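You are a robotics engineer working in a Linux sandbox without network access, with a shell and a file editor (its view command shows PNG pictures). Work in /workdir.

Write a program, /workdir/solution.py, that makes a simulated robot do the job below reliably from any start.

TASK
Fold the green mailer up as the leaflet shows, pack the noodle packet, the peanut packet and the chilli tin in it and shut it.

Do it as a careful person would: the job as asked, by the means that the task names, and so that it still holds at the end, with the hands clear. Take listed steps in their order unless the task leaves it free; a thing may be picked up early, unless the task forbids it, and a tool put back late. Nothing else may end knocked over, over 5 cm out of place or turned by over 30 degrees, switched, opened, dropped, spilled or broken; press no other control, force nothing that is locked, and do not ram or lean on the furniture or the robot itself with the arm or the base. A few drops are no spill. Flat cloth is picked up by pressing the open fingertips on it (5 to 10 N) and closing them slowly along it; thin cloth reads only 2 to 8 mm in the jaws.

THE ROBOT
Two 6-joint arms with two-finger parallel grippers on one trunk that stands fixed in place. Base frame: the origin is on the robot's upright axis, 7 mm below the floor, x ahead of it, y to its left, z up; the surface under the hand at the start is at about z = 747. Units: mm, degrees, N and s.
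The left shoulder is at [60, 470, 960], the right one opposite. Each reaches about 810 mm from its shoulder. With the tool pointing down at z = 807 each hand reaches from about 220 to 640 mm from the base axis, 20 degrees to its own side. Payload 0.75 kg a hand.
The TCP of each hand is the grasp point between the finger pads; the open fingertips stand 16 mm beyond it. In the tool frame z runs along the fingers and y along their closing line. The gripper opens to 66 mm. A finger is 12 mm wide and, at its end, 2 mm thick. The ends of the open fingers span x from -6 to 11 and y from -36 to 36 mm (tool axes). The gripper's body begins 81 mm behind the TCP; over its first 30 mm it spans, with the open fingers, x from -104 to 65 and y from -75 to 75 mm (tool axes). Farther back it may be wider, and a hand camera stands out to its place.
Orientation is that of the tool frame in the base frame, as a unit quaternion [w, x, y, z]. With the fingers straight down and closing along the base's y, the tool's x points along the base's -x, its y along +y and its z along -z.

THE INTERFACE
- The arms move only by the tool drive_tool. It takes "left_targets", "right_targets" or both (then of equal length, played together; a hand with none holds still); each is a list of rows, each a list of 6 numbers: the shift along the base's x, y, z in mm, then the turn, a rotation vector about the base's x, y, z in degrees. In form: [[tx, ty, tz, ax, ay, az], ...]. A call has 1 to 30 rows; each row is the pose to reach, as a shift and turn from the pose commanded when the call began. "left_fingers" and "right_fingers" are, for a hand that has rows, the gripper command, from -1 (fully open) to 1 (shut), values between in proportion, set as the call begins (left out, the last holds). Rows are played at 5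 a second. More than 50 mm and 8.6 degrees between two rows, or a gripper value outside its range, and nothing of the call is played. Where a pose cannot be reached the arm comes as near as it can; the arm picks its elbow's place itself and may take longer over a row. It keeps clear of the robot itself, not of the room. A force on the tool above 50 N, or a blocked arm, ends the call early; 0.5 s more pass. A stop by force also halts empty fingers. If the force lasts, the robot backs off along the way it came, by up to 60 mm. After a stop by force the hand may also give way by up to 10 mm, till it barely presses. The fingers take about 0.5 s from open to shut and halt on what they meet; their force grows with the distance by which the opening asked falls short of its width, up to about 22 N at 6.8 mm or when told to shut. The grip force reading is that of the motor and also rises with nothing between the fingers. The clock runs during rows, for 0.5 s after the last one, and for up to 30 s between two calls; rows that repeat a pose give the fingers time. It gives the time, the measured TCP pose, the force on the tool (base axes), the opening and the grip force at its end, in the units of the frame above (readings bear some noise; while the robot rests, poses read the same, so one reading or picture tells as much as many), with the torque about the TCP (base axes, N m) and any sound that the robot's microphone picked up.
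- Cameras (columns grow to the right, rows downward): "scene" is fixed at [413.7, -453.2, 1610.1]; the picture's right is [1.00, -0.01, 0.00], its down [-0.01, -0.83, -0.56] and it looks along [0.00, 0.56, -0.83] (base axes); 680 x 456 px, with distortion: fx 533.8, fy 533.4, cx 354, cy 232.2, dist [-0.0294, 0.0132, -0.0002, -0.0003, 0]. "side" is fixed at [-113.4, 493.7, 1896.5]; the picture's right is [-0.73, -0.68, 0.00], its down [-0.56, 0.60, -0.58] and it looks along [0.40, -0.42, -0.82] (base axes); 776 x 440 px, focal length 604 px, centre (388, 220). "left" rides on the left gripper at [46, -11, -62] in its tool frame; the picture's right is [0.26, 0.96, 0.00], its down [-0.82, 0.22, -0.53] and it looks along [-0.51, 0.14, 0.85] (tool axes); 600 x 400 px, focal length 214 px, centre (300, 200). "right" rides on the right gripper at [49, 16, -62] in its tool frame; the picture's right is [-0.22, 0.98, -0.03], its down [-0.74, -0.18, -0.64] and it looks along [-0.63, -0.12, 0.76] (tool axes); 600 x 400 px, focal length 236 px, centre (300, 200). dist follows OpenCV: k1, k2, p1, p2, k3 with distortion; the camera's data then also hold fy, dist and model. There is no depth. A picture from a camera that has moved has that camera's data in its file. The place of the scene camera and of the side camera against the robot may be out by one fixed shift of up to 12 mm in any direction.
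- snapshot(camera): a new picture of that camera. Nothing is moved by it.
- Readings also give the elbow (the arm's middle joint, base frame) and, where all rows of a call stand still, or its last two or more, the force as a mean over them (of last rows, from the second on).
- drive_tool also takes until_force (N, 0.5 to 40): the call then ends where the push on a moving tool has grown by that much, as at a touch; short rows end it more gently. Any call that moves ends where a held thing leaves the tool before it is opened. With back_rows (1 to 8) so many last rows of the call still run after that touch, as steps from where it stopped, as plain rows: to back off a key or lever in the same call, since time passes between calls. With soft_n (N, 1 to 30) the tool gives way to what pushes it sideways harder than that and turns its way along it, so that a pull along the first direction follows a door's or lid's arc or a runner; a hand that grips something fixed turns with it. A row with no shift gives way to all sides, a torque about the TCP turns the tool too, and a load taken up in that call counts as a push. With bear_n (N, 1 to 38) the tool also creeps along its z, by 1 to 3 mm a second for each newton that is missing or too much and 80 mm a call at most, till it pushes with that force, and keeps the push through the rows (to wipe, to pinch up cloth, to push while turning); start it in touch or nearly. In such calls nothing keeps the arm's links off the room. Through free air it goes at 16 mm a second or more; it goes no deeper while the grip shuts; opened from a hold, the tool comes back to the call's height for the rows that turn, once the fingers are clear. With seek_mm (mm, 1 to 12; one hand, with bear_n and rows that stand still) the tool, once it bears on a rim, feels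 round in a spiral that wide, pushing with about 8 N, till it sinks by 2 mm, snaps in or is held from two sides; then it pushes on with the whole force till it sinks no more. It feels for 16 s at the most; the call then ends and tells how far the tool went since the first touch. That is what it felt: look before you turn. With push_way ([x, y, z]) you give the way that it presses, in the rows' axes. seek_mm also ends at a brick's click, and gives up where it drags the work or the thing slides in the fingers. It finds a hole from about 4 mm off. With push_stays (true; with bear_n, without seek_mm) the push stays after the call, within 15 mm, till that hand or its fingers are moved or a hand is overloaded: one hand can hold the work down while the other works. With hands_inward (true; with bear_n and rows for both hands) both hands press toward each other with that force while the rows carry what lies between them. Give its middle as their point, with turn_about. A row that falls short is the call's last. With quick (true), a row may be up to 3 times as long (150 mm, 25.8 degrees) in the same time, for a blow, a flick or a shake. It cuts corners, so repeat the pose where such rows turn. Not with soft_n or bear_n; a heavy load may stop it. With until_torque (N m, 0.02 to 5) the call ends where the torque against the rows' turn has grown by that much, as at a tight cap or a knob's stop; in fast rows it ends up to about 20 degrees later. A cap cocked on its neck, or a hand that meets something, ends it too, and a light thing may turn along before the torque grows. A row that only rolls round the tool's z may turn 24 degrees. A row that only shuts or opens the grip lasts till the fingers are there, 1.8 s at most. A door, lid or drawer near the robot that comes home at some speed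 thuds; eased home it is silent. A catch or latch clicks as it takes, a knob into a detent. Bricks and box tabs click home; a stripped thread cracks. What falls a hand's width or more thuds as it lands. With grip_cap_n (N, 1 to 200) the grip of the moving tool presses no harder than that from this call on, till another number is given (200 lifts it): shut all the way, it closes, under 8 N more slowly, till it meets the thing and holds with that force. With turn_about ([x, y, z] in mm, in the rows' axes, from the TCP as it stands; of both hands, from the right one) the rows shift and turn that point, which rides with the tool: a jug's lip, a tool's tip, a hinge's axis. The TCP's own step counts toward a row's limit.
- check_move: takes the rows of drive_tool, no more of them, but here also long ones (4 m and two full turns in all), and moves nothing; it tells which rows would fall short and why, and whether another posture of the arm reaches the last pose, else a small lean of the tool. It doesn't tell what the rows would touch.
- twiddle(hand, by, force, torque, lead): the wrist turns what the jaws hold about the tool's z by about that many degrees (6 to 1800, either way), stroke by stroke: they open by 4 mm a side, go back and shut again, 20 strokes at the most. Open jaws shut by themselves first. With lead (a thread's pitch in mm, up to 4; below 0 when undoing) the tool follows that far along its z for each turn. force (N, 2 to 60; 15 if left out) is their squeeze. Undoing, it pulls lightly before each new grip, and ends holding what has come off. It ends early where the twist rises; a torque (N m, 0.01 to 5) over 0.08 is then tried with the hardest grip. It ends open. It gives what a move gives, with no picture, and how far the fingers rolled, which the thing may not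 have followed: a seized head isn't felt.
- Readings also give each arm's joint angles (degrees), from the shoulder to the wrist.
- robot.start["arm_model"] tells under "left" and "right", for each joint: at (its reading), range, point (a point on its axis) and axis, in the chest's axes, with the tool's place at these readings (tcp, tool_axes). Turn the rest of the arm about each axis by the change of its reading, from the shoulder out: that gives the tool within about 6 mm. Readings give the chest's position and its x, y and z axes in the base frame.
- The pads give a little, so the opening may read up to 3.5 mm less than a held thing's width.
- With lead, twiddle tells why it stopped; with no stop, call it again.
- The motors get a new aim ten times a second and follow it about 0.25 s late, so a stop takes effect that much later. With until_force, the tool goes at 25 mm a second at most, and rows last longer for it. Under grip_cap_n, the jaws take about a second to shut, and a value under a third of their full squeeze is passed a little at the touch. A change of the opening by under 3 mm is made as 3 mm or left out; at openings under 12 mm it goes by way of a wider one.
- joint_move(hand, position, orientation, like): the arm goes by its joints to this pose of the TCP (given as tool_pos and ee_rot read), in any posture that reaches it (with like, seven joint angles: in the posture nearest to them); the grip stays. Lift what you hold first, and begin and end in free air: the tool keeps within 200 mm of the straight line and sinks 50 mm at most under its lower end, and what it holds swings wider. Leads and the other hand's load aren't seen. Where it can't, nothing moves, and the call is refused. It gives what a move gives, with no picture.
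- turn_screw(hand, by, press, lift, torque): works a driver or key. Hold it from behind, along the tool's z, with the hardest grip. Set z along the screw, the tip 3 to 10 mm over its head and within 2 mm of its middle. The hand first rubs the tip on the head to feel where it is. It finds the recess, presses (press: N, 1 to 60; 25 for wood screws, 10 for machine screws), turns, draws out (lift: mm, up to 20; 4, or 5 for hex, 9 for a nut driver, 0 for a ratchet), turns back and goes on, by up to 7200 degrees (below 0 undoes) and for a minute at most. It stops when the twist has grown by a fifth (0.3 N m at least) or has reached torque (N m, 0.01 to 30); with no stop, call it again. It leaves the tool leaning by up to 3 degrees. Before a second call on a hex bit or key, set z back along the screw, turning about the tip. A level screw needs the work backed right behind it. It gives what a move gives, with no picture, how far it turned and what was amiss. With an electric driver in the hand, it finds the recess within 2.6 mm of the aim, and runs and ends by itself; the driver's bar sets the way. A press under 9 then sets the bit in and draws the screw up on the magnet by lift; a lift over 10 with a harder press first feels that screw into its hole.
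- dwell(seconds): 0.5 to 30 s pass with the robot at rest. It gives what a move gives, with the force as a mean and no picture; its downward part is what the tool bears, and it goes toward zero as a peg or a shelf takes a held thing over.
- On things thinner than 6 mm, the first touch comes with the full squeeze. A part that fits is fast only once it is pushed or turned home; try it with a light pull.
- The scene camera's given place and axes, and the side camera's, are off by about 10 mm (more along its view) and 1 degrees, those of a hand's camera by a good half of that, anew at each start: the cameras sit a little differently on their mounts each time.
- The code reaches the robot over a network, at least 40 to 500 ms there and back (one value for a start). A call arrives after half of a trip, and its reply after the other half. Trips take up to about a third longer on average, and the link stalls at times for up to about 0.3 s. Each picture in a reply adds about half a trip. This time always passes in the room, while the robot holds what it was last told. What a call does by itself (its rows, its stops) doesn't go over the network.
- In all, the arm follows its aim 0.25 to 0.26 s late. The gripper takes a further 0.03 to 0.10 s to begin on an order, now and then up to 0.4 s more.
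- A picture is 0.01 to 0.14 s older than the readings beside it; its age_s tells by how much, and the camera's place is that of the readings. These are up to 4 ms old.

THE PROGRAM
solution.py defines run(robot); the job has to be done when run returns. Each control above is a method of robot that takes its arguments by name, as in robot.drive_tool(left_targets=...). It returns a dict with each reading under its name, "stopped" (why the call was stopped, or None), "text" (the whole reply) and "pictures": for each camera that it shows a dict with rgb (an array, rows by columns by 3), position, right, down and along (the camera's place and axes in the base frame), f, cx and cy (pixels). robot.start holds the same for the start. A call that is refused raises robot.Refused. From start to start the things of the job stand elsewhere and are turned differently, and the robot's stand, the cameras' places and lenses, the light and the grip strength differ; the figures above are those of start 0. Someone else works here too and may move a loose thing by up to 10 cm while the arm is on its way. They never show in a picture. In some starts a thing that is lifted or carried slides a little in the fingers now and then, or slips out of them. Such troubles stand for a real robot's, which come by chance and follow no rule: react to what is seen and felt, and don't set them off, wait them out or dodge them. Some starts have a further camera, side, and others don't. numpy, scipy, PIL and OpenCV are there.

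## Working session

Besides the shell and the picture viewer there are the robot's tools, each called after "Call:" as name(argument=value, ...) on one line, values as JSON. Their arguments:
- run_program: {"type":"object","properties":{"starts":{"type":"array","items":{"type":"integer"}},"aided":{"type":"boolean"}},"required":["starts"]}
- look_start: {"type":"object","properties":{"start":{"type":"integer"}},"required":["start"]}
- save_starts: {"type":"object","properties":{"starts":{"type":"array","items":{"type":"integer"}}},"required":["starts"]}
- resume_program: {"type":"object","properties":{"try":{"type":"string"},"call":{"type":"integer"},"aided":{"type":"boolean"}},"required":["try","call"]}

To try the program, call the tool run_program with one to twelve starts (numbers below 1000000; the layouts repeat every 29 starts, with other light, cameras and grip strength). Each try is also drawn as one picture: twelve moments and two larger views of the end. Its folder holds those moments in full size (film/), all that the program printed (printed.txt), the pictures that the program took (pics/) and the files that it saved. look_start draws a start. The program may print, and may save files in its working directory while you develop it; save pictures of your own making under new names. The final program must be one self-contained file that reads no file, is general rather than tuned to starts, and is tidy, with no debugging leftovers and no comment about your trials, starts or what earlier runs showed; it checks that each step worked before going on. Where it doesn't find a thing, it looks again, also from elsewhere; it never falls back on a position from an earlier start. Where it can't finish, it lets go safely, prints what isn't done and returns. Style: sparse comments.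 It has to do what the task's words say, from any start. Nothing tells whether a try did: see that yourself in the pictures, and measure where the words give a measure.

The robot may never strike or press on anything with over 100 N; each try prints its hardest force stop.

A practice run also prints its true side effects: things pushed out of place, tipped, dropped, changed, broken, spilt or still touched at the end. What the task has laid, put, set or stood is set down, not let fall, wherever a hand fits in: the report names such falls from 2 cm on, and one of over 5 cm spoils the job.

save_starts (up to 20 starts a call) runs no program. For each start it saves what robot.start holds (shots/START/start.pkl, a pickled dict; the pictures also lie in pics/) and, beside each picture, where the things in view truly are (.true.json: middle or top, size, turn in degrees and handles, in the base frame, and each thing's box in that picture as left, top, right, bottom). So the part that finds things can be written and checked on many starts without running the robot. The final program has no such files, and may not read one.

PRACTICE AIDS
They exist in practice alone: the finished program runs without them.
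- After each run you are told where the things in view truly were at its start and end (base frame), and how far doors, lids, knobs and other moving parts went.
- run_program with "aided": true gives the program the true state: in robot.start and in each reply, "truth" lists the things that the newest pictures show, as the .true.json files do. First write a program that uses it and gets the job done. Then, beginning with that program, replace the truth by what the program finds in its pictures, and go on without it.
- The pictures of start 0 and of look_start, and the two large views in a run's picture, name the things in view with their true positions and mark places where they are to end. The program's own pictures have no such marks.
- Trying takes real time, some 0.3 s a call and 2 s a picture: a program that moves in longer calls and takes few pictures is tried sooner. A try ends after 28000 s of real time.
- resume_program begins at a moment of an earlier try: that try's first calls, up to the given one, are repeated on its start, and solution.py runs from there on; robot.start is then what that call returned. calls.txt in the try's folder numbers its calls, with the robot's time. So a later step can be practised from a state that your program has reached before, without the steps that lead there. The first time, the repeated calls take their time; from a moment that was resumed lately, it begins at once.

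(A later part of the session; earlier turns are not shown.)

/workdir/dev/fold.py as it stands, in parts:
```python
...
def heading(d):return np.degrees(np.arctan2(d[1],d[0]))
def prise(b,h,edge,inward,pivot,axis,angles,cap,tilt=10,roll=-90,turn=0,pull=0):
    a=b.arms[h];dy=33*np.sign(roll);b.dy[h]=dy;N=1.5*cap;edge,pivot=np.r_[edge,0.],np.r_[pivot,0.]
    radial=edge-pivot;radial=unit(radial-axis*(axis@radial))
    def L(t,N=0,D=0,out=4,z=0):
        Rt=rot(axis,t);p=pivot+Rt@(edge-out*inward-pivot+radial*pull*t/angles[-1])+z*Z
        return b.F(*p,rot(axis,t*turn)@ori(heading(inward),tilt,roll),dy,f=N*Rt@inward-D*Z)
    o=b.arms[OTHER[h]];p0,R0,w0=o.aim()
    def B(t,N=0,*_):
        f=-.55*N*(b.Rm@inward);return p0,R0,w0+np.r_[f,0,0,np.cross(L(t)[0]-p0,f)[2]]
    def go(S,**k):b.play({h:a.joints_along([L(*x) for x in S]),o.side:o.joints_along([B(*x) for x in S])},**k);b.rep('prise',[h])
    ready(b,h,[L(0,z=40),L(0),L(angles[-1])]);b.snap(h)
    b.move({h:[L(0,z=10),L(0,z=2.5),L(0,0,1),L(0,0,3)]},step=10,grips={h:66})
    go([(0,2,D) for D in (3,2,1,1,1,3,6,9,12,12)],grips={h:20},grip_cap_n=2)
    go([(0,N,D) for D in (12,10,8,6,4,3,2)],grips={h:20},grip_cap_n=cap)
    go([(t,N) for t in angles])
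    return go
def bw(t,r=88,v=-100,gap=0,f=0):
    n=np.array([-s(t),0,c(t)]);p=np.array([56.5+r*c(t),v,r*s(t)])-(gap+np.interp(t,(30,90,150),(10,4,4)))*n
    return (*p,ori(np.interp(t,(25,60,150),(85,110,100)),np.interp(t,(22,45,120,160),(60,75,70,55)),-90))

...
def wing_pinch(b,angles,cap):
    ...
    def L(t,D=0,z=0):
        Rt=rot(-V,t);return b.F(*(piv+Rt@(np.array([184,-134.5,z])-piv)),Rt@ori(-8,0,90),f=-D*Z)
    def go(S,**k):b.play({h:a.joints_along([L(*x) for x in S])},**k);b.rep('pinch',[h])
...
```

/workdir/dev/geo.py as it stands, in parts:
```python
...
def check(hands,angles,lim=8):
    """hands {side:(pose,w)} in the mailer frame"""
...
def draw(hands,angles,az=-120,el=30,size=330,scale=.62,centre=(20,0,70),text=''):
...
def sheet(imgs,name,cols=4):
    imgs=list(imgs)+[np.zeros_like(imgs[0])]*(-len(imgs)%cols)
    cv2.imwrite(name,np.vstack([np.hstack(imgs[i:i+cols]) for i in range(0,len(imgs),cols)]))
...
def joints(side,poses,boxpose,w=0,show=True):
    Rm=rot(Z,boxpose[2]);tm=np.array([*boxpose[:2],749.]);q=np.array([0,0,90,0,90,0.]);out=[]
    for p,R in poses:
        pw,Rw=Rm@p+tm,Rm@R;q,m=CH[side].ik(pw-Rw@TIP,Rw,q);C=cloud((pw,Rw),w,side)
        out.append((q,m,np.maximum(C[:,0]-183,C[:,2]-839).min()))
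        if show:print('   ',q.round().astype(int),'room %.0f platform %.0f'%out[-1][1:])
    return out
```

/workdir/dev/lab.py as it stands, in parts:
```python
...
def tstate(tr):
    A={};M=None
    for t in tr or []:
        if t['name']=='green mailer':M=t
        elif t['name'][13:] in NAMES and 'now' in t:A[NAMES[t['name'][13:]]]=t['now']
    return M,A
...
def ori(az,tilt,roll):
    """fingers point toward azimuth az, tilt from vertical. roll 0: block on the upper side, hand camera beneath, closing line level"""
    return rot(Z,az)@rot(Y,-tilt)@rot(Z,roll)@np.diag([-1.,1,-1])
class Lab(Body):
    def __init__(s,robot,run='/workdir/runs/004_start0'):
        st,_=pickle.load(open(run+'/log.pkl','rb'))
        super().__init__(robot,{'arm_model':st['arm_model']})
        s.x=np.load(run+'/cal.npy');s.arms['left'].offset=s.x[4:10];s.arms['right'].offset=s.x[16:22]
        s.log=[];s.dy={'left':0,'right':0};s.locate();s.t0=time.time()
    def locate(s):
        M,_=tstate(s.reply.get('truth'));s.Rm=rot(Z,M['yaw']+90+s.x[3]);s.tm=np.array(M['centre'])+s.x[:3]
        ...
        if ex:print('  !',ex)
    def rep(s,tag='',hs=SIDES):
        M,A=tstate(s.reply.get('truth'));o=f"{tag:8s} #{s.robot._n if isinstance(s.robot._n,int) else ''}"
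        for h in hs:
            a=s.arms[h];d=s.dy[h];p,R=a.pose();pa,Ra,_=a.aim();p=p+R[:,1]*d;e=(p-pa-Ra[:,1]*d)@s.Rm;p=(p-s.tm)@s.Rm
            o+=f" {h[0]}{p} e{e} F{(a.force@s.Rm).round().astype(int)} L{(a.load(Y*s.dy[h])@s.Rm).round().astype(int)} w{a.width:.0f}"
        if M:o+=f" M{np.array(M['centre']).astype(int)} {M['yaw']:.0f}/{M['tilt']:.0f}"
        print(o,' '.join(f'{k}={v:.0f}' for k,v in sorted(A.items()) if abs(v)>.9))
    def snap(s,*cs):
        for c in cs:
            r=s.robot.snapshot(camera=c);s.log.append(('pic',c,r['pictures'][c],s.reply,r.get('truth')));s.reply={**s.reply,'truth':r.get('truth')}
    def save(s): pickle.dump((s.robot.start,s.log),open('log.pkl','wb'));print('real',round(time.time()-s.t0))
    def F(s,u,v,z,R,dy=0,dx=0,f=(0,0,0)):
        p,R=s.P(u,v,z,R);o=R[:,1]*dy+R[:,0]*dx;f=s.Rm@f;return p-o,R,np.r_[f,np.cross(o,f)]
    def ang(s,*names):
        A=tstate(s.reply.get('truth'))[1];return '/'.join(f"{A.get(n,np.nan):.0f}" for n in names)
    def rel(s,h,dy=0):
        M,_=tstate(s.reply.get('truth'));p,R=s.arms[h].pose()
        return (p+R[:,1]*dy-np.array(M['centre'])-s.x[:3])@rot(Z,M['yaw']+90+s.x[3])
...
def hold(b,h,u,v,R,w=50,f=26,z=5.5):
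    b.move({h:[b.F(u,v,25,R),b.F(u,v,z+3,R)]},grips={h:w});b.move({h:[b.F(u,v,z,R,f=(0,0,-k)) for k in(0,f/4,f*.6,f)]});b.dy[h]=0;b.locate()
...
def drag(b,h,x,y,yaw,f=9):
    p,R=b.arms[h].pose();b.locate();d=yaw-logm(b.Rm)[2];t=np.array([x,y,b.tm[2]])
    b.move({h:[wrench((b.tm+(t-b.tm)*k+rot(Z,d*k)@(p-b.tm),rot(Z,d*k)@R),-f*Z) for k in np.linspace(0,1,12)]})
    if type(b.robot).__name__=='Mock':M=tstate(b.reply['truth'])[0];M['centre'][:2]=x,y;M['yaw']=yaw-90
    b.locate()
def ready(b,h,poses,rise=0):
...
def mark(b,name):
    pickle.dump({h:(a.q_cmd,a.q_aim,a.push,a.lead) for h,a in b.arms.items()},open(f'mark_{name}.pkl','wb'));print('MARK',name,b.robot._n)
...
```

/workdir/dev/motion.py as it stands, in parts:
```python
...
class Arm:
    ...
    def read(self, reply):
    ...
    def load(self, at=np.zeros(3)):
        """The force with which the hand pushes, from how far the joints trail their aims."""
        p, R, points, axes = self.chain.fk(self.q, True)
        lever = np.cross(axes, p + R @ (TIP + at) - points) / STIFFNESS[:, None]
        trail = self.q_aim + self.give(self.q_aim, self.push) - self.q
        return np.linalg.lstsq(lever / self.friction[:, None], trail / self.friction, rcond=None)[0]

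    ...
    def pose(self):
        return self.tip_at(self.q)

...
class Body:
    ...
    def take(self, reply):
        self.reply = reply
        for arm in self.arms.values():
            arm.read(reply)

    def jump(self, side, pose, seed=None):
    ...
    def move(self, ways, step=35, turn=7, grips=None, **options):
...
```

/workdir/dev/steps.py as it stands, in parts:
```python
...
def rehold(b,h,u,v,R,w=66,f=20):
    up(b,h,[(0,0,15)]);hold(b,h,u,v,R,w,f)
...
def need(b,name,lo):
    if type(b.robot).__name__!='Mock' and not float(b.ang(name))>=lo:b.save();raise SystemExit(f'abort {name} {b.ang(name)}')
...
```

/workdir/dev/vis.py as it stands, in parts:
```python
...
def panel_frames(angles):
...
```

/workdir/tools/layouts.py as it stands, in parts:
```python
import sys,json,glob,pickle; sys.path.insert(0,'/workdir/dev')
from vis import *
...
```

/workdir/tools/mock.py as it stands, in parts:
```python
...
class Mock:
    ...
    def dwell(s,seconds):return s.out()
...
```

View /workdir/view/a.png

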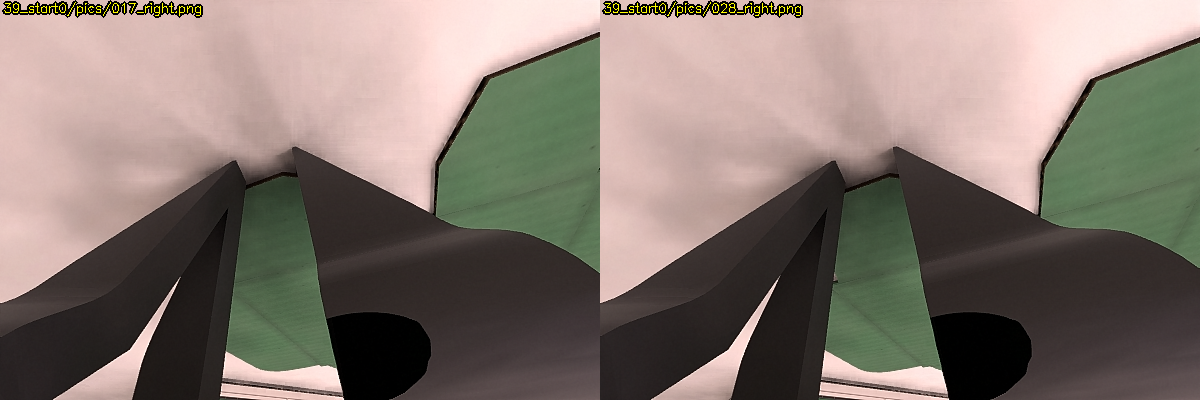

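```bash
cd /workdir && sed -i 's/\[184,-134.5,z\])-piv)),Rt@ori(-8,0,90)/[188.5,-127,z])-piv)),Rt@ori(18,0,90)/' dev/fold.py; ./mk
```

```text
ok 20
```

Call:
resume_program(try="037_start0", call=7, aided=true)

```text
start 0: the program ran to its end; ended at 54 s after 20 calls; force stops 0; side effects: the hand isn't clear of kit box; picture: runs/040_start0/film.png
truly, at the start (base frame, mm): green mailer middle [368.0, -96.0, 749.0], turned -99.0 degrees; noodle packet middle [299.0, 245.0, 764.0], turned 94.0 degrees; green mailer inside top [372.0, -96.0, 750.0], turned -99.0 degrees; peanut packet middle [365.0, 238.0, 764.0], turned 97.0 degrees; chilli tin middle [504.0, 223.0, 764.0], turned 102.0 degrees; small goods board middle [394.0, 239.0, 751.0], turned -87.0 degrees; green mailer front wall middle [282.0, -81.0, 749.0], turned to 0.0 degrees (shut 90.0, open 0.0); green mailer left front ear middle [302.0, 32.0, 749.0], turned to -0.0 degrees (shut 90.0, open 0.0); green mailer left inner wall middle [400.0, 96.0, 749.0], turned to 0.0 degrees (shut 90.0, open 0.0); green mailer left outer wall middle [389.0, 28.0, 749.0], turned to -0.0 degrees (shut 90.0, open 0.0); green mailer left wall top middle [394.0, 62.0, 749.0], turned to 0.0 degrees (shut 90.0, open 0.0); green mailer right front ear middle [264.0, -195.0, 749.0], turned to -0.0 degrees (shut 90.0, open 0.0); green mailer right outer wall middle [348.0, -219.0, 749.0], turned to -0.0 degrees (shut 90.0, open 0.0); green mailer back wall middle [455.0, -110.0, 749.0], turned to -0.0 degrees (shut 90.0, open 0.0); green mailer left back ear middle [472.0, 3.0, 749.0], turned to 0.0 degrees (shut 90.0, open 0.0); green mailer right wall top middle [342.0, -253.0, 749.0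], turned to 0.0 degrees (shut 90.0, open 0.0)
truly, at the end (base frame, mm): green mailer middle [384.0, -111.0, 749.0], turned -111.0 degrees; noodle packet middle [299.0, 245.0, 764.0], turned 94.0 degrees; green mailer inside top [388.0, -112.0, 750.0], turned -111.0 degrees; peanut packet middle [365.0, 238.0, 764.0], turned 97.0 degrees; chilli tin middle [504.0, 223.0, 764.0], turned 102.0 degrees; green mailer left outer wall middle [428.0, 6.0, 749.0], turned to 0.2 degrees (shut 90.0, open 0.0); green mailer right lid wing middle [511.0, -271.0, 749.0], turned to 0.1 degrees (shut 90.0, open 0.0); green mailer left back ear middle [506.0, -33.0, 749.0], turned to 0.0 degrees (shut 90.0, open 0.0); green mailer left wall top middle [440.0, 39.0, 749.0], turned to -0.0 degrees (shut 90.0, open 0.0); green mailer back wall middle [467.0, -142.0, 749.0], turned to 0.1 degrees (shut 90.0, open 0.0); green mailer left front ear middle [344.0, 27.0, 749.0], turned to 0.4 degrees (shut 90.0, open 0.0); green mailer front wall middle [302.0, -80.0, 749.0], turned to 0.0 degrees (shut 90.0, open 0.0); green mailer lid middle [548.0, -172.0, 749.0], turned to -0.1 degrees (shut 90.0, open 0.0); green mailer right back ear middle [425.0, -249.0, 749.0], turned to 0.0 degrees (shut 90.0, open 0.0); green mailer tuck flap middle [625.0, -201.0, 749.0], turned to 0.2 degrees (shut 90.0, open 0.0); green mailer left inner wall middle [452.0, 71.0, 749.0], turned to -0.0 degrees (shut 90.0, open 0.0)
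truly, parts that move: green mailer front wall turns from 90 (shut) to 0 (open) degrees: 0 at the start, 0 to 0 on the way, 0 at the end; green mailer left front ear turns from 90 (shut) to 0 (open) degrees: -0 at the start, -0 to 0.4 on the way, 0.4 at the end; green mailer left inner wall turns from 90 (shut) to 0 (open) degrees: 0 at the start, 0 to 0 on the way, -0 at the end; green mailer left outer wall turns from 90 (shut) to 0 (open) degrees: -0 at the start, -0 to 0.4 on the way, 0.2 at the end; green mailer left wall top turns from 90 (shut) to 0 (open) degrees: 0 at the start, 0 to 0 on the way, -0 at the end; green mailer right front ear turns from 90 (shut) to 0 (open) degrees: -0 at the start, -0 to -0 on the way, 0 at the end; green mailer right outer wall turns from 90 (shut) to 0 (open) degrees: -0 at the start, -0 to 0.2 on the way, 0.2 at the end; green mailer back wall turns from 90 (shut) to 0 (open) degrees: -0 at the start, -0 to 6.7 on the way, 0.1 at the end
pinch    #6 r[ 191.2 -132.    -2.3] e[ 2.8 -5.  -2.3] F[-1 -2 21] L[ -2   0 -11] w43 M[ 389 -126  749] -112/0 
  ! {'stopped': 'stopped in row 8 (right hand): the held thing left the tool; the commanded pose is now the measured one'}
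pinch    #7 r[ 197.3 -138.3   -1.9] e[0. 0. 0.] F[3 1 2] L[0 0 0] w22 M[ 388 -126  749] -112/0 
pinch    #9 r[ 198.5 -131.7   29.2] e[11.8 -4.7  8.5] F[10  4 -3] L[-2  2 -3] w21 M[ 391 -124  749] -111/0 back=7 lid=5 wingR=7
pinch    #11 r[ 188.4 -122.8   28.4] e[1.6 4.2 7.8] F[1 0 2] L[ 2  1 -8] w66 M[ 391 -125  749] -111/0 
tap      #12 r[190.4 -91.9  48.7] e[4.3 3.1 8.7] F[ 0  1 -4] L[ 19  20 -23] w66 M[ 391 -125  749] -111/0 
pinch    #15 r[ 187.2 -128.6   -2.3] e[-1.2 -1.6 -2.3] F[-1 -2 21] L[ -2  -1 -10] w41 M[ 388 -118  749] -110/0 
  ! {'stopped': 'stopped in row 5 (right hand): the held thing left the tool; the commanded pose is now the measured one'}
pinch    #16 r[ 187.8 -127.8   -2. ] e[0. 0. 0.] F[3 2 1] L[0 0 0] w26 M[ 386 -114  749] -111/0 
pinch    #18 r[ 191.9 -121.8   30.3] e[5.2 5.2 9.7] F[ 7  6 -4] L[-1 -1 -6] w20 M[ 384 -111  749] -111/0 
pinch    #20 r[ 190.8 -124.2   28.8] e[4.1 2.8 8.2] F[2 2 1] L[-1  0 -4] w66 M[ 384 -111  749] -111/0 
tap      #21 r[192.1 -92.   49.7] e[6.1 3.1 9.7] F[ 1  1 -5] L[ 20  22 -25] w66 M[ 384 -111  749] -111/0 
real 76
```

```bash
cd /workdir && python3 - <<'EOF'
s=open('dev/fold.py').read()
s=s[:s.index('def tap')]
s=s.replace("grips={h:20}","grips={h:12}").replace("tilt=10,","tilt=14,").replace("N=1.5*cap","N=cap+1")
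s+='''def bfork(t,r=88,v=-100,gap=0):
    Rt=rot(-V,t);return (*(np.array([56.5,0,0])+Rt@[r,v,-9-gap]),rot(-V,max(0,t-8)*.85)@ori(70,58,-90))
'''
open('dev/fold.py','w').write(s)
EOF
cat > solution.py <<'EOF'
import sys; sys.path.insert(0,'/workdir/dev')
from fold import *
def run(robot):
    b=Lab(robot);F=b.F;R=['right']
    H=ori(-60,43,0)
    b.jump('left',F(10,15,50,H));hold(b,'left',10,15,H,66,9);drag(b,'left',385,-125,-24)
    rehold(b,'left',10,15,H,66,26)
    go=prise(b,'right',(244,-77.4),V,(56.5,0),-V,[0,.25,.5,1,1.5,2.5,4,6,9,12,16,20,24,28,32,32,32,32],2,turn=.3)
    go([(32,),(32,0,0,14)],grips={'right':66},grip_cap_n=200);b.locate();need(b,'back',4)
    up(b,'right',[(0,-60,60)]);rehold(b,'left',-5,62,H,50);mark(b,'back1')
    t0=float(b.ang('back'));t0=10 if not t0>3 else t0
    ready(b,'right',[F(*bfork(t0,70,-150,-40)),F(*bfork(t0)),F(*bfork(85)),F(*bw(90)),F(*bw(150))],rise=60)
    b.snap('right');b.move({'right':[F(*bfork(t0,78,-128,-9)),F(*bfork(t0,80,-122,-2)),F(*bfork(t0))]},step=12);b.rep('in',R);b.snap('right')
    for t,w in((60,0),(60,2),(85,0),(85,1),(85,3),(85,9)):
        b.move({'right':[F(*bfork(k)) for k in np.linspace(t*.3,t,6)]+[F(*bfork(t))]*(5*w)});x=b.ang('back','lid','wingR');need(b,'back',20)
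        b.move({'right':[F(*bfork(k)) for k in np.linspace(t,t*.35,5)[1:]]});print(t,w,x,b.ang('back','lid','wingR'),end=' | ')
    print();b.rep('85');b.move({'right':[F(*bfork(30,v=-160)),F(*bw(36,v=-160))]});mark(b,'back2');rehold(b,'left',0,175,H,50)
    b.move({'right':[F(*bw(36,v=-160))]*3+[F(*bw(36))]},grips={'right':0})
    for t,w in((120,0),(120,3),(150,0),(150,3)):
        b.move({'right':[F(*bw(k)) for k in np.linspace(t*.4,t,8)]+[F(*bw(t))]*(5*w)});b.rep('top',R)
        b.move({'right':[F(*bw(k)) for k in np.linspace(t,t*.45,7)[1:]]});print(t,w,b.ang('back','lid','wingR'))
    b.take(robot.dwell(seconds=10));b.rep('rest');mark(b,'back3')
    b.save()
EOF
./mk
```

```text
Traceback (most recent call last):
  File "/workdir/tools/mock.py", line 35, in <module>
    with contextlib.redirect_stdout(io.StringIO()): runpy.run_path('/workdir/solution.py')['run'](m)
                                                    ~~~~~~~~~~~~~~~~~~~~~~~~~~~~~~~~~~~~~~~~~~~~~^^^
  File "/workdir/dev/motion.py", line 86, in joints_along
    raise Stuck(f"the {self.side} hand does not reach {np.round(p)}")
motion.Stuck: the right hand does not reach [ 411. -250.  836.]
```

```bash
cd /workdir && cat > /tmp/g.py <<'EOF'
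import sys; sys.path.insert(0,'/workdir/dev')
from fold import *
import geo
ims=[]
H=ori(-60,43,0)
for t in (10,25,45,65,85):
    *p,R=bfork(t);hands={'right':((np.array(p)+33*R[:,1],R),66),'left':((np.array([-5,62,15.]),H),50)}
    print(t,geo.check(hands,{'back':t,'lid':3,'wingR':4},5));geo.joints('right',[hands['right'][0]],(385,-125,-22))
    ims.append(geo.draw(hands,{'back':t,'lid':6},az=-60,text=str(t)))
geo.sheet(ims,'/workdir/view/a.png',5)
EOF
python3 /tmp/g.py
```

```text
10 r.f--bearR:5 r.f--wingR:-1
    [ 14  33 126 136  43 -76] room 37 platform 138
25 r.f--wingR:-1
    [ 17  30 132 -28 -48  84] room 40 platform 110
45 r.f--wingR:-1
    [ 24  29 140 -11 -61  61] room 38 platform 70
65 r.f--wingR:-1
    [ 32  33 144   1 -79  45] room 26 platform 30
85 r.f--wingR:-2
    [ 41  42 145  10 -99  32] room 6 platform -7
```

```bash
cd /workdir && python3 - <<'EOF'
s=open('dev/fold.py').read()
s=s.replace("[r,v,-9-gap]),rot(-V,max(0,t-8)*.85)@ori(70,58,-90))","[r,v,-np.interp(t,(10,85),(9,4))-gap]),ori(*(np.interp(t,(10,85),k) for k in((75,88),(58,68),(-90,-15)))))")
open('dev/fold.py','w').write(s)
EOF
python3 /tmp/g.py; ./mk
```

```text
10 r.f--wingR:-1
    [ 11  34 124 124  43 -68] room 36 platform 154
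25 r.f--wingR:-3
    [ 11  30 126 121  45 -81] room 40 platform 152
45 r.f--wingR:-3
    [  12   25  131  119   48 -102] room 45 platform 126
65 r.f--wingR:1
    [ 13  22 137 -60 -53  55] room 41 platform 99
85 r.f--wingR:3
    [ 14  22 142 -59 -59  30] room 36 platform 75
ok 50
```

Call:
run_program(starts=[0], aided=true)

```text
start 0: the program crashed; ended at 25 s after 14 calls; force stops 0; side effects: kit box is still touched; picture: runs/041_start0/film.png
truly, at the start (base frame, mm): green mailer middle [368.0, -96.0, 749.0], turned -99.0 degrees; noodle packet middle [299.0, 245.0, 764.0], turned 94.0 degrees; green mailer inside top [372.0, -96.0, 750.0], turned -99.0 degrees; peanut packet middle [365.0, 238.0, 764.0], turned 97.0 degrees; chilli tin middle [504.0, 223.0, 764.0], turned 102.0 degrees; small goods board middle [394.0, 239.0, 751.0], turned -87.0 degrees; green mailer front wall middle [282.0, -81.0, 749.0], turned to 0.0 degrees (shut 90.0, open 0.0); green mailer left front ear middle [302.0, 32.0, 749.0], turned to -0.0 degrees (shut 90.0, open 0.0); green mailer left inner wall middle [400.0, 96.0, 749.0], turned to 0.0 degrees (shut 90.0, open 0.0); green mailer left outer wall middle [389.0, 28.0, 749.0], turned to -0.0 degrees (shut 90.0, open 0.0); green mailer left wall top middle [394.0, 62.0, 749.0], turned to 0.0 degrees (shut 90.0, open 0.0); green mailer right front ear middle [264.0, -195.0, 749.0], turned to -0.0 degrees (shut 90.0, open 0.0); green mailer right outer wall middle [348.0, -219.0, 749.0], turned to -0.0 degrees (shut 90.0, open 0.0); green mailer back wall middle [455.0, -110.0, 749.0], turned to -0.0 degrees (shut 90.0, open 0.0); green mailer left back ear middle [472.0, 3.0, 749.0], turned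 to 0.0 degrees (shut 90.0, open 0.0); green mailer right wall top middle [342.0, -253.0, 749.0], turned to 0.0 degrees (shut 90.0, open 0.0)
truly, at the end (base frame, mm): green mailer middle [387.0, -121.0, 749.0], turned -109.0 degrees; noodle packet middle [299.0, 245.0, 764.0], turned 94.0 degrees; green mailer inside top [391.0, -123.0, 750.0], turned -109.0 degrees; peanut packet middle [365.0, 238.0, 764.0], turned 97.0 degrees; chilli tin middle [504.0, 223.0, 764.0], turned 102.0 degrees; green mailer back wall middle [470.0, -151.0, 749.0], turned to 0.3 degrees (shut 90.0, open 0.0); green mailer front wall middle [304.0, -92.0, 749.0], turned to 0.1 degrees (shut 90.0, open 0.0); green mailer left outer wall middle [428.0, -4.0, 749.0], turned to 0.1 degrees (shut 90.0, open 0.0); green mailer left back ear middle [507.0, -42.0, 749.0], turned to 0.0 degrees (shut 90.0, open 0.0); green mailer right lid wing middle [517.0, -279.0, 749.0], turned to -0.0 degrees (shut 90.0, open 0.0); green mailer left front ear middle [343.0, 16.0, 749.0], turned to 0.0 degrees (shut 90.0, open 0.0); green mailer left wall top middle [440.0, 29.0, 749.0], turned to 0.0 degrees (shut 90.0, open 0.0); green mailer right outer wall middle [345.0, -239.0, 749.0], turned to 0.1 degrees (shut 90.0, open 0.0); green mailer lid middle [551.0, -180.0, 749.0], turned to -0.5 degrees (shut 90.0, open 0.0); green mailer tuck flap middle [629.0, -207.0, 749.0], turned to 0.3 degrees (shut 90.0, open 0.0); green mailer right back ear middle [430.0, -259.0, 749.0], turned to 0.0 degrees (shut 90.0, open 0.0)
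truly, parts that move: green mailer front wall turns from 90 (shut) to 0 (open) degrees: 0 at the start, 0 to 0.1 on the way, 0.1 at the end; green mailer left front ear turns from 90 (shut) to 0 (open) degrees: -0 at the start, -0 to -0 on the way, 0 at the end; green mailer left inner wall turns from 90 (shut) to 0 (open) degrees: 0 at the start, 0 to 0 on the way, -0 at the end; green mailer left outer wall turns from 90 (shut) to 0 (open) degrees: -0 at the start, -0 to 0.1 on the way, 0.1 at the end; green mailer left wall top turns from 90 (shut) to 0 (open) degrees: 0 at the start, 0 to 0 on the way, 0 at the end; green mailer right front ear turns from 90 (shut) to 0 (open) degrees: -0 at the start, -0 to -0 on the way, 0 at the end; green mailer right outer wall turns from 90 (shut) to 0 (open) degrees: -0 at the start, -0 to 0.2 on the way, 0.1 at the end; green mailer back wall turns from 90 (shut) to 0 (open) degrees: -0 at the start, -0 to 0.4 on the way, 0.3 at the end
prise    #12 r[241.6 -88.9  -4.8] e[-2.4 -7.5 -4.8] F[-5 -7 19] L[  6   9 -14] w40 M[ 386 -122  749] -113/0 
prise    #13 r[243.6 -82.5  -3.3] e[-0.4 -1.1 -3.3] F[ 0 -4 -4] L[-1  2 -1] w40 M[ 386 -121  749] -111/0 
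prise    #14 r[210.5 -73.7 100.1] e[-5.   7.7  0.7] F[ 7  6 -3] L[-1  0  1] w11 M[ 386 -121  749] -110/0 
prise    #15 r[215.4 -91.9  98. ] e[-0.1 -0.5 -1.4] F[ 7  9 -1] L[-1 -1  2] w66 M[ 387 -121  749] -109/0 
real 47
abort back 0
```

```bash
cd /workdir && head -12 runs/040_start0/calls.txt | tail -7 && python3 - <<'EOF'
s=open('dev/lab.py').read()
s=s.replace("""    def rep(s,""","""    def keep(s):
        s.states[s.robot._n-1+s.n0]={h:(a.q_cmd,a.q_aim,a.push,a.lead) for h,a in s.arms.items()},s.reply.get('truth');pickle.dump(s.states,open('states.pkl','wb'))
    def play(s,*a,**k):r=super().play(*a,**k);s.keep();return r
    def jump(s,*a,**k):super().jump(*a,**k);s.keep()
    def back_to(s,run,n):
        import glob
        S=pickle.load(open(glob.glob(f'/workdir/runs/{run}*/states.pkl')[0],'rb'));s.states={k:v for k,v in S.items() if k<=n};st,tr=S[max(s.states)];s.n0=n
        for h,v in st.items():
            a=s.arms[h];a.q_cmd,a.q_aim,a.push,a.lead=v
            if type(s.robot).__name__=='Mock':s.robot.q[h]=v[0].copy();s.robot.qr[h]=v[1].copy();a.q=v[1].copy();s.reply['truth']=s.robot.r['truth']=tr
        s.locate()
    def rep(s,""")
s=s.replace("s.log=[];","s.log=[];s.states={};s.n0=0;").replace("#{s.robot._n if isinstance(s.robot._n,int) else ''}","#{s.robot._n-1+s.n0}")
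open('dev/lab.py','w').write(s)
s=open('dev/fold.py').read()
s=s.replace("""**k);b.rep('prise',[h])
    ready""","""**k);rep()
    def rep():
        A=tstate(b.reply['truth'])[1];Rp,tp=panel_frames(A)[panel];f=b.rel(h,np.sign(roll)*a.width/2);p,R=a.pose()
        print(f"  #{b.robot._n-1+b.n0} finger{f} edge{Rp@edge+tp} w{a.width:.1f} g{b.reply[h+'_grip_force']} L{(a.load(Y*dy)@b.Rm).round(1)} yaw{tstate(b.reply['truth'])[0]['yaw']}",b.ang(*names))
    ready""").replace("pull=0):","pull=0,panel='tuck',names=('back','lid')):")
open('dev/fold.py','w').write(s)
EOF
cat > solution.py <<'EOF'
import sys; sys.path.insert(0,'/workdir/dev')
from fold import *
def run(robot):
    b=Lab(robot);F=b.F;R=['right']
    H=ori(-60,43,0)
    b.jump('left',F(10,15,50,H));hold(b,'left',10,15,H,66,9);drag(b,'left',385,-125,-30)
    rehold(b,'left',10,15,H,66,26)
    for cap in(3,4):
        go=prise(b,'right',(244,-77.4),V,(56.5,0),-V,[0,0.01],cap,turn=.3)
        for t in(.5,1,1.5,2.5,4,7,11,11):
            go([(t,cap+1)]*2)
            if b.arms['right'].width<14:break
        go([(t,),(t,0,0,14),(12,0,0,14)],grips={'right':66},grip_cap_n=200);b.locate()
    b.save()
EOF
./mk
```

```text
6 9.6 s drive_tool
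7 11.1 s drive_tool
8 13.4 s joint_move
9 15.8 s joint_move
10 17.4 s joint_move
11 19.3 s drive_tool
12 22.7 s drive_tool
ok 23
```

Call:
run_program(starts=[0], aided=true)

```text
start 0: the program ran to its end; ended at 33 s after 23 calls; force stops 0; side effects: kit box is still touched; picture: runs/042_start0/film.png
truly, at the start (base frame, mm): green mailer middle [368.0, -96.0, 749.0], turned -99.0 degrees; noodle packet middle [299.0, 245.0, 764.0], turned 94.0 degrees; green mailer inside top [372.0, -96.0, 750.0], turned -99.0 degrees; peanut packet middle [365.0, 238.0, 764.0], turned 97.0 degrees; chilli tin middle [504.0, 223.0, 764.0], turned 102.0 degrees; small goods board middle [394.0, 239.0, 751.0], turned -87.0 degrees; green mailer front wall middle [282.0, -81.0, 749.0], turned to 0.0 degrees (shut 90.0, open 0.0); green mailer left front ear middle [302.0, 32.0, 749.0], turned to -0.0 degrees (shut 90.0, open 0.0); green mailer left inner wall middle [400.0, 96.0, 749.0], turned to 0.0 degrees (shut 90.0, open 0.0); green mailer left outer wall middle [389.0, 28.0, 749.0], turned to -0.0 degrees (shut 90.0, open 0.0); green mailer left wall top middle [394.0, 62.0, 749.0], turned to 0.0 degrees (shut 90.0, open 0.0); green mailer right front ear middle [264.0, -195.0, 749.0], turned to -0.0 degrees (shut 90.0, open 0.0); green mailer right outer wall middle [348.0, -219.0, 749.0], turned to -0.0 degrees (shut 90.0, open 0.0); green mailer back wall middle [455.0, -110.0, 749.0], turned to -0.0 degrees (shut 90.0, open 0.0); green mailer left back ear middle [472.0, 3.0, 749.0], turned to 0.0 degrees (shut 90.0, open 0.0); green mailer right wall top middle [342.0, -253.0, 749.0], turned to 0.0 degrees (shut 90.0, open 0.0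)
truly, at the end (base frame, mm): green mailer middle [386.0, -122.0, 749.0], turned -107.0 degrees; noodle packet middle [299.0, 245.0, 764.0], turned 94.0 degrees; green mailer inside top [389.0, -123.0, 750.0], turned -107.0 degrees; peanut packet middle [365.0, 238.0, 764.0], turned 97.0 degrees; chilli tin middle [504.0, 223.0, 764.0], turned 102.0 degrees; green mailer back wall middle [470.0, -148.0, 749.0], turned to -0.0 degrees (shut 90.0, open 0.0); green mailer right lid wing middle [523.0, -273.0, 749.0], turned to 0.0 degrees (shut 90.0, open 0.0); green mailer front wall middle [302.0, -97.0, 749.0], turned to 0.1 degrees (shut 90.0, open 0.0); green mailer tuck flap middle [632.0, -196.0, 749.0], turned to 0.0 degrees (shut 90.0, open 0.0); green mailer left outer wall middle [422.0, -2.0, 749.0], turned to 0.1 degrees (shut 90.0, open 0.0); green mailer lid middle [553.0, -172.0, 749.0], turned to 0.0 degrees (shut 90.0, open 0.0); green mailer left back ear middle [502.0, -37.0, 749.0], turned to 0.1 degrees (shut 90.0, open 0.0); green mailer left front ear middle [336.0, 13.0, 749.0], turned to 0.0 degrees (shut 90.0, open 0.0); green mailer left wall top middle [432.0, 31.0, 749.0], turned to 0.0 degrees (shut 90.0, open 0.0); green mailer right outer wall middle [350.0, -242.0, 749.0], turned to 0.1 degrees (shut 90.0, open 0.0); green mailer right back ear middle [435.0, -257.0, 749.0], turned to 0.0 degrees (shut 90.0, open 0.0)
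truly, parts that move: green mailer front wall turns from 90 (shut) to 0 (open) degrees: 0 at the start, 0 to 0.1 on the way, 0.1 at the end; green mailer left front ear turns from 90 (shut) to 0 (open) degrees: -0 at the start, -0 to -0 on the way, 0 at the end; green mailer left inner wall turns from 90 (shut) to 0 (open) degrees: 0 at the start, 0 to 0 on the way, -0 at the end; green mailer left outer wall turns from 90 (shut) to 0 (open) degrees: -0 at the start, -0 to 0.1 on the way, 0.1 at the end; green mailer left wall top turns from 90 (shut) to 0 (open) degrees: 0 at the start, 0 to 0 on the way, 0 at the end; green mailer right front ear turns from 90 (shut) to 0 (open) degrees: -0 at the start, -0 to -0 on the way, 0 at the end; green mailer right outer wall turns from 90 (shut) to 0 (open) degrees: -0 at the start, -0 to 0.1 on the way, 0.1 at the end; green mailer back wall turns from 90 (shut) to 0 (open) degrees: -0 at the start, -0 to 1.9 on the way, -0 at the end
  #11 finger[241.2 -76.2  -2.2] edge[244.  -77.4   0. ] w45.3 g1.3 L[  1.7   4.5 -10.5] yaw-118.0 0/-0
  #12 finger[240.  -78.9   2. ] edge[244.  -77.4   3.8] w34.3 g1.7 L[ 0.4  4.4 -1.2] yaw-115.0 1/0
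  #13 finger[240.1 -76.3   5.7] edge[243.8 -77.4   7.4] w25.1 g1.0 L[ 0.8  4.5 -2.1] yaw-114.0 2/1
  #14 finger[237.1 -79.6   8.5] edge[243.8 -77.4   9.3] w12.8 g0.9 L[-2.7  0.8  2.6] yaw-112.0 2/1
  #15 finger[ 228.3 -115.5   38.2] edge[244.  -77.4   0. ] w66.0 g0.0 L[-0.5 -1.  -0.2] yaw-112.0 0/0
  #19 finger[241.6 -76.5  -1.9] edge[244.  -77.4   0. ] w48.4 g1.1 L[  2.2   4.5 -10.7] yaw-112.0 0/-0
  #20 finger[229.1 -60.6   5.8] edge[244.  -77.4   0.2] w21.1 g0.2 L[ 0.6 -0.2 -2. ] yaw-107.0 -0/0
  #21 finger[232.  -54.9  11.4] edge[244.  -77.4   0.2] w12.1 g0.0 L[-1.9 -2.4  0.7] yaw-107.0 -0/0
  #22 finger[230.1 -56.9  10. ] edge[244.  -77.4   0.2] w12.1 g0.0 L[-1.9 -2.3  2.2] yaw-107.0 -0/0
  #23 finger[ 232.3 -109.7   37.4] edge[244.  -77.4   0. ] w66.0 g0.3 L[-1.1 -1.3  0.3] yaw-107.0 -0/0
real 65
```

```bash
cd /workdir && cat > solution.py <<'EOF'
import sys; sys.path.insert(0,'/workdir/dev')
from fold import *
def run(robot):
    b=Lab(robot);F=b.F;R=['right']
    H=ori(-60,43,0)
    b.jump('left',F(10,15,50,H));hold(b,'left',10,15,H,66,9);drag(b,'left',390,-120,-16)
    rehold(b,'left',0,55,H,66,24)
    go=prise(b,'right',(184,-136.1),V,(0,-82),-U,[0,1,2,4,7],2,panel='wingR',names=('back','lid','wingR'))
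    go([(t,3) for t in(10,14,18,22,26,30,34,38,38,38)])
    go([(38,),(38,0,0,14)],grips={'right':66},grip_cap_n=200);b.locate();need(b,'wingR',6)
    t0=0
    b.move({'right':[F(*bfork(0,80,-135,-35)),F(*bfork(0,80,-124,-12)),F(*bfork(0,80,-122,-8.5),f=(0,0,-1)),F(*bfork(0,gap=-8.5))]},step=12);b.rep('in',R);b.snap('right')
    for t,w in((60,0),(60,2),(85,0),(85,1),(85,3),(85,9)):
        b.move({'right':[F(*bfork(k)) for k in np.linspace(t*.3,t,6)]+[F(*bfork(t))]*(5*w)});x=b.ang('back','lid','wingR');need(b,'back',20)
        b.move({'right':[F(*bfork(k)) for k in np.linspace(t,t*.35,5)[1:]]});print(t,w,x,b.ang('back','lid','wingR'),end=' | ')
    print();b.rep('85');b.move({'right':[F(*bfork(30,v=-160)),F(*bw(36,v=-160))]});rehold(b,'left',0,175,H,50)
    b.move({'right':[F(*bw(36,v=-160))]*3+[F(*bw(36))]},grips={'right':0});b.dy['right']=0
    for t,w in((120,0),(120,3),(150,0),(150,3)):
        b.move({'right':[F(*bw(k)) for k in np.linspace(t*.4,t,8)]+[F(*bw(t))]*(5*w)});b.rep('top',R)
        b.move({'right':[F(*bw(k)) for k in np.linspace(t,t*.45,7)[1:]]});print(t,w,b.ang('back','lid','wingR'))
    b.take(robot.dwell(seconds=10));b.rep('rest')
    b.save()
EOF
sed -i 's/(58,68),(-90,-15)))))/(58,68),(-90,-15)))),-33)/' dev/fold.py; ./mk
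```

```text
ok 44
```

Call:
run_program(starts=[0], aided=true)

```text
start 0: the program crashed; ended at 25 s after 15 calls; force stops 0; side effects: kit box is still touched; picture: runs/043_start0/film.png
truly, at the start (base frame, mm): green mailer middle [368.0, -96.0, 749.0], turned -99.0 degrees; noodle packet middle [299.0, 245.0, 764.0], turned 94.0 degrees; green mailer inside top [372.0, -96.0, 750.0], turned -99.0 degrees; peanut packet middle [365.0, 238.0, 764.0], turned 97.0 degrees; chilli tin middle [504.0, 223.0, 764.0], turned 102.0 degrees; small goods board middle [394.0, 239.0, 751.0], turned -87.0 degrees; green mailer front wall middle [282.0, -81.0, 749.0], turned to 0.0 degrees (shut 90.0, open 0.0); green mailer left front ear middle [302.0, 32.0, 749.0], turned to -0.0 degrees (shut 90.0, open 0.0); green mailer left inner wall middle [400.0, 96.0, 749.0], turned to 0.0 degrees (shut 90.0, open 0.0); green mailer left outer wall middle [389.0, 28.0, 749.0], turned to -0.0 degrees (shut 90.0, open 0.0); green mailer left wall top middle [394.0, 62.0, 749.0], turned to 0.0 degrees (shut 90.0, open 0.0); green mailer right front ear middle [264.0, -195.0, 749.0], turned to -0.0 degrees (shut 90.0, open 0.0); green mailer right outer wall middle [348.0, -219.0, 749.0], turned to -0.0 degrees (shut 90.0, open 0.0); green mailer back wall middle [455.0, -110.0, 749.0], turned to -0.0 degrees (shut 90.0, open 0.0); green mailer left back ear middle [472.0, 3.0, 749.0], turned to 0.0 degrees (shut 90.0, open 0.0); green mailer right wall top middle [342.0, -253.0, 749.0], turned to 0.0 degrees (shut 90.0, open 0.0)
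truly, at the end (base frame, mm): green mailer middle [388.0, -118.0, 749.0], turned -103.0 degrees; noodle packet middle [299.0, 245.0, 764.0], turned 94.0 degrees; green mailer inside top [392.0, -119.0, 750.0], turned -103.0 degrees; peanut packet middle [365.0, 238.0, 764.0], turned 97.0 degrees; chilli tin middle [504.0, 223.0, 764.0], turned 102.0 degrees; green mailer left outer wall middle [417.0, 3.0, 749.0], turned to 0.0 degrees (shut 90.0, open 0.0); green mailer right lid wing middle [534.0, -261.0, 749.0], turned to -0.0 degrees (shut 90.0, open 0.0); green mailer left wall top middle [425.0, 37.0, 749.0], turned to -0.0 degrees (shut 90.0, open 0.0); green mailer left front ear middle [330.0, 13.0, 749.0], turned to 0.0 degrees (shut 90.0, open 0.0); green mailer left back ear middle [499.0, -26.0, 749.0], turned to 0.0 degrees (shut 90.0, open 0.0); green mailer front wall middle [303.0, -98.0, 749.0], turned to 0.0 degrees (shut 90.0, open 0.0); green mailer back wall middle [474.0, -139.0, 749.0], turned to 0.0 degrees (shut 90.0, open 0.0); green mailer right back ear middle [446.0, -250.0, 749.0], turned to 0.0 degrees (shut 90.0, open 0.0); green mailer lid middle [558.0, -158.0, 749.0], turned to -0.0 degrees (shut 90.0, open 0.0); green mailer left inner wall middle [433.0, 71.0, 749.0], turned to -0.0 degrees (shut 90.0, open 0.0); green mailer tuck flap middle [639.0, -177.0, 749.0], turned to -0.0 degrees (shut 90.0, open 0.0)
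truly, parts that move: green mailer front wall turns from 90 (shut) to 0 (open) degrees: 0 at the start, 0 to 0 on the way, 0 at the end; green mailer left front ear turns from 90 (shut) to 0 (open) degrees: -0 at the start, -0 to -0 on the way, 0 at the end; green mailer left inner wall turns from 90 (shut) to 0 (open) degrees: 0 at the start, 0 to 0 on the way, -0 at the end; green mailer left outer wall turns from 90 (shut) to 0 (open) degrees: -0 at the start, -0 to -0 on the way, 0 at the end; green mailer left wall top turns from 90 (shut) to 0 (open) degrees: 0 at the start, 0 to 0 on the way, -0 at the end; green mailer right front ear turns from 90 (shut) to 0 (open) degrees: -0 at the start, -0 to -0 on the way, 0 at the end; green mailer right outer wall turns from 90 (shut) to 0 (open) degrees: -0 at the start, -0 to 0.1 on the way, 0 at the end; green mailer back wall turns from 90 (shut) to 0 (open) degrees: -0 at the start, -0 to 1.4 on the way, 0 at the end
  #11 finger[ 183.4 -136.4   -1.8] edge[ 184.  -136.1    0. ] w43.8 g1.4 L[ 0.4  4.2 -8.8] yaw-105.0 0/-0/-0
  #12 finger[ 182.7 -136.7    0.3] edge[ 184.  -136.1    1.7] w41.6 g1.7 L[ 0.5  5.  -1.4] yaw-104.0 0/-0/2
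  #13 finger[ 182.5 -135.4    8.7] edge[ 183.8 -135.6   10.4] w41.6 g2.6 L[ 0.8  4.9 -2.2] yaw-104.0 1/0/8
  #14 finger[ 175.5 -103.6   39.6] edge[ 184.  -136.1    0. ] w22.7 g0.1 L[0.2 0.1 0.3] yaw-104.0 0/-0/-0
  #15 finger[ 176.  -143.    40.9] edge[ 184.  -136.1    0. ] w65.8 g0.0 L[ 1.   0.6 -0.6] yaw-103.0 0/-0/-0
real 48
abort wingR -0
```

```bash
cd /workdir && python3 - <<'EOF'
s=open('dev/fold.py').read()
s=s.replace("names=('back','lid')):","names=('back','lid'),skip=False):").replace("    ready(b,h,[L(0,z=40)","    if skip:return go\n    ready(b,h,[L(0,z=40)")
s=s.replace("p0,R0,w0=o.aim()","p0,R0,w0=o.aim();w0=w0*[0,0,1,0,0,0]")
open('dev/fold.py','w').write(s)
EOF
cp solution.py /tmp/full43.py; cat > solution.py <<'EOF'
import sys; sys.path.insert(0,'/workdir/dev')
from fold import *
def run(robot):
    b=Lab(robot);F=b.F;R=['right'];b.back_to('043',13)
    go=prise(b,'right',(184,-136.1),V,(0,-82),-U,[0,1,2,4,7],2,panel='wingR',names=('back','lid','wingR'),skip=True)
    for t in(7,7,7,10,14,18,22,26,30,34,38,38,38):
        go([(t,3)])
        if b.arms['right'].width<25:break
    b.save()
EOF
./mk
```

```text
ok 13
```

Call:
resume_program(try="043_start0", call=13, aided=true)

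```text
start 0: the program ran to its end; ended at 28 s after 8 calls; force stops 0; side effects: kit box is still touched; picture: runs/044_start0/film.png
truly, at the start (base frame, mm): green mailer middle [368.0, -96.0, 749.0], turned -99.0 degrees; noodle packet middle [299.0, 245.0, 764.0], turned 94.0 degrees; green mailer inside top [372.0, -96.0, 750.0], turned -99.0 degrees; peanut packet middle [365.0, 238.0, 764.0], turned 97.0 degrees; chilli tin middle [504.0, 223.0, 764.0], turned 102.0 degrees; small goods board middle [394.0, 239.0, 751.0], turned -87.0 degrees; green mailer front wall middle [282.0, -81.0, 749.0], turned to 0.0 degrees (shut 90.0, open 0.0); green mailer left front ear middle [302.0, 32.0, 749.0], turned to -0.0 degrees (shut 90.0, open 0.0); green mailer left inner wall middle [400.0, 96.0, 749.0], turned to 0.0 degrees (shut 90.0, open 0.0); green mailer left outer wall middle [389.0, 28.0, 749.0], turned to -0.0 degrees (shut 90.0, open 0.0); green mailer left wall top middle [394.0, 62.0, 749.0], turned to 0.0 degrees (shut 90.0, open 0.0); green mailer right front ear middle [264.0, -195.0, 749.0], turned to -0.0 degrees (shut 90.0, open 0.0); green mailer right outer wall middle [348.0, -219.0, 749.0], turned to -0.0 degrees (shut 90.0, open 0.0); green mailer back wall middle [455.0, -110.0, 749.0], turned to -0.0 degrees (shut 90.0, open 0.0); green mailer left back ear middle [472.0, 3.0, 749.0], turned to 0.0 degrees (shut 90.0, open 0.0); green mailer right wall top middle [342.0, -253.0, 749.0], turned to 0.0 degrees (shut 90.0, open 0.0)
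truly, at the end (base frame, mm): green mailer middle [389.0, -118.0, 749.0], turned -103.0 degrees; noodle packet middle [299.0, 245.0, 764.0], turned 94.0 degrees; green mailer inside top [393.0, -119.0, 750.0], turned -103.0 degrees; peanut packet middle [365.0, 238.0, 764.0], turned 97.0 degrees; chilli tin middle [504.0, 223.0, 764.0], turned 102.0 degrees; green mailer right lid wing middle [537.0, -259.0, 749.0], turned to -0.1 degrees (shut 90.0, open 0.0); green mailer left outer wall middle [416.0, 4.0, 749.0], turned to 0.0 degrees (shut 90.0, open 0.0); green mailer left wall top middle [424.0, 38.0, 749.0], turned to -0.0 degrees (shut 90.0, open 0.0); green mailer left front ear middle [330.0, 13.0, 749.0], turned to 0.0 degrees (shut 90.0, open 0.0); green mailer right back ear middle [449.0, -249.0, 749.0], turned to 0.0 degrees (shut 90.0, open 0.0); green mailer left back ear middle [499.0, -25.0, 749.0], turned to 0.0 degrees (shut 90.0, open 0.0); green mailer front wall middle [304.0, -99.0, 749.0], turned to 0.0 degrees (shut 90.0, open 0.0); green mailer back wall middle [475.0, -137.0, 749.0], turned to 0.0 degrees (shut 90.0, open 0.0); green mailer lid middle [559.0, -156.0, 749.0], turned to 0.0 degrees (shut 90.0, open 0.0); green mailer left inner wall middle [432.0, 71.0, 749.0], turned to -0.0 degrees (shut 90.0, open 0.0); green mailer tuck flap middle [640.0, -174.0, 749.0], turned to -0.0 degrees (shut 90.0, open 0.0)
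truly, parts that move: green mailer front wall turns from 90 (shut) to 0 (open) degrees: 0 at the start, 0 to 0 on the way, 0 at the end; green mailer left front ear turns from 90 (shut) to 0 (open) degrees: -0 at the start, -0 to -0 on the way, 0 at the end; green mailer left inner wall turns from 90 (shut) to 0 (open) degrees: 0 at the start, 0 to 0 on the way, -0 at the end; green mailer left outer wall turns from 90 (shut) to 0 (open) degrees: -0 at the start, -0 to -0 on the way, 0 at the end; green mailer left wall top turns from 90 (shut) to 0 (open) degrees: 0 at the start, 0 to 0 on the way, -0 at the end; green mailer right front ear turns from 90 (shut) to 0 (open) degrees: -0 at the start, -0 to -0 on the way, 0 at the end; green mailer right outer wall turns from 90 (shut) to 0 (open) degrees: -0 at the start, -0 to 0.1 on the way, 0 at the end; green mailer back wall turns from 90 (shut) to 0 (open) degrees: -0 at the start, -0 to 3.1 on the way, 0 at the end
  #14 finger[ 182.7 -135.3   10.7] edge[ 183.6 -135.5   12.1] w41.6 g1.9 L[-1.2  3.5  0.1] yaw-103.0 2/0/8
  #15 finger[ 182.8 -135.1   10.6] edge[ 183.6 -135.5   12.1] w41.4 g1.5 L[-0.7  3.8 -0.4] yaw-103.0 2/0/8
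  #16 finger[ 182.8 -135.1   10.6] edge[ 183.6 -135.5   12.1] w41.4 g2.0 L[-0.7  3.8 -0.4] yaw-103.0 2/0/8
  #17 finger[ 182.7 -134.8   11.9] edge[ 183.6 -135.4   13.4] w41.6 g1.5 L[ 0.5  4.6 -0.9] yaw-103.0 2/0/9
  #18 finger[ 182.5 -134.4   14.2] edge[ 183.4 -135.3   15.3] w41.6 g2.0 L[-0.3  3.9 -0.3] yaw-103.0 2/1/10
  #19 finger[ 182.1 -134.1   17.5] edge[ 182.9 -135.1   18.5] w41.6 g2.2 L[-0.5  3.9 -0.1] yaw-103.0 3/1/11
  #20 finger[ 174.8 -113.2   24.4] edge[ 184.  -136.1   -0.1] w30.6 g0.1 L[1.1 0.5 0.3] yaw-103.0 0/0/-0
  #21 finger[ 175.5 -106.5   30. ] edge[ 184.  -136.1   -0.1] w18.7 g0.1 L[ 1.2  0.8 -1.2] yaw-103.0 0/0/-0
real 14
```

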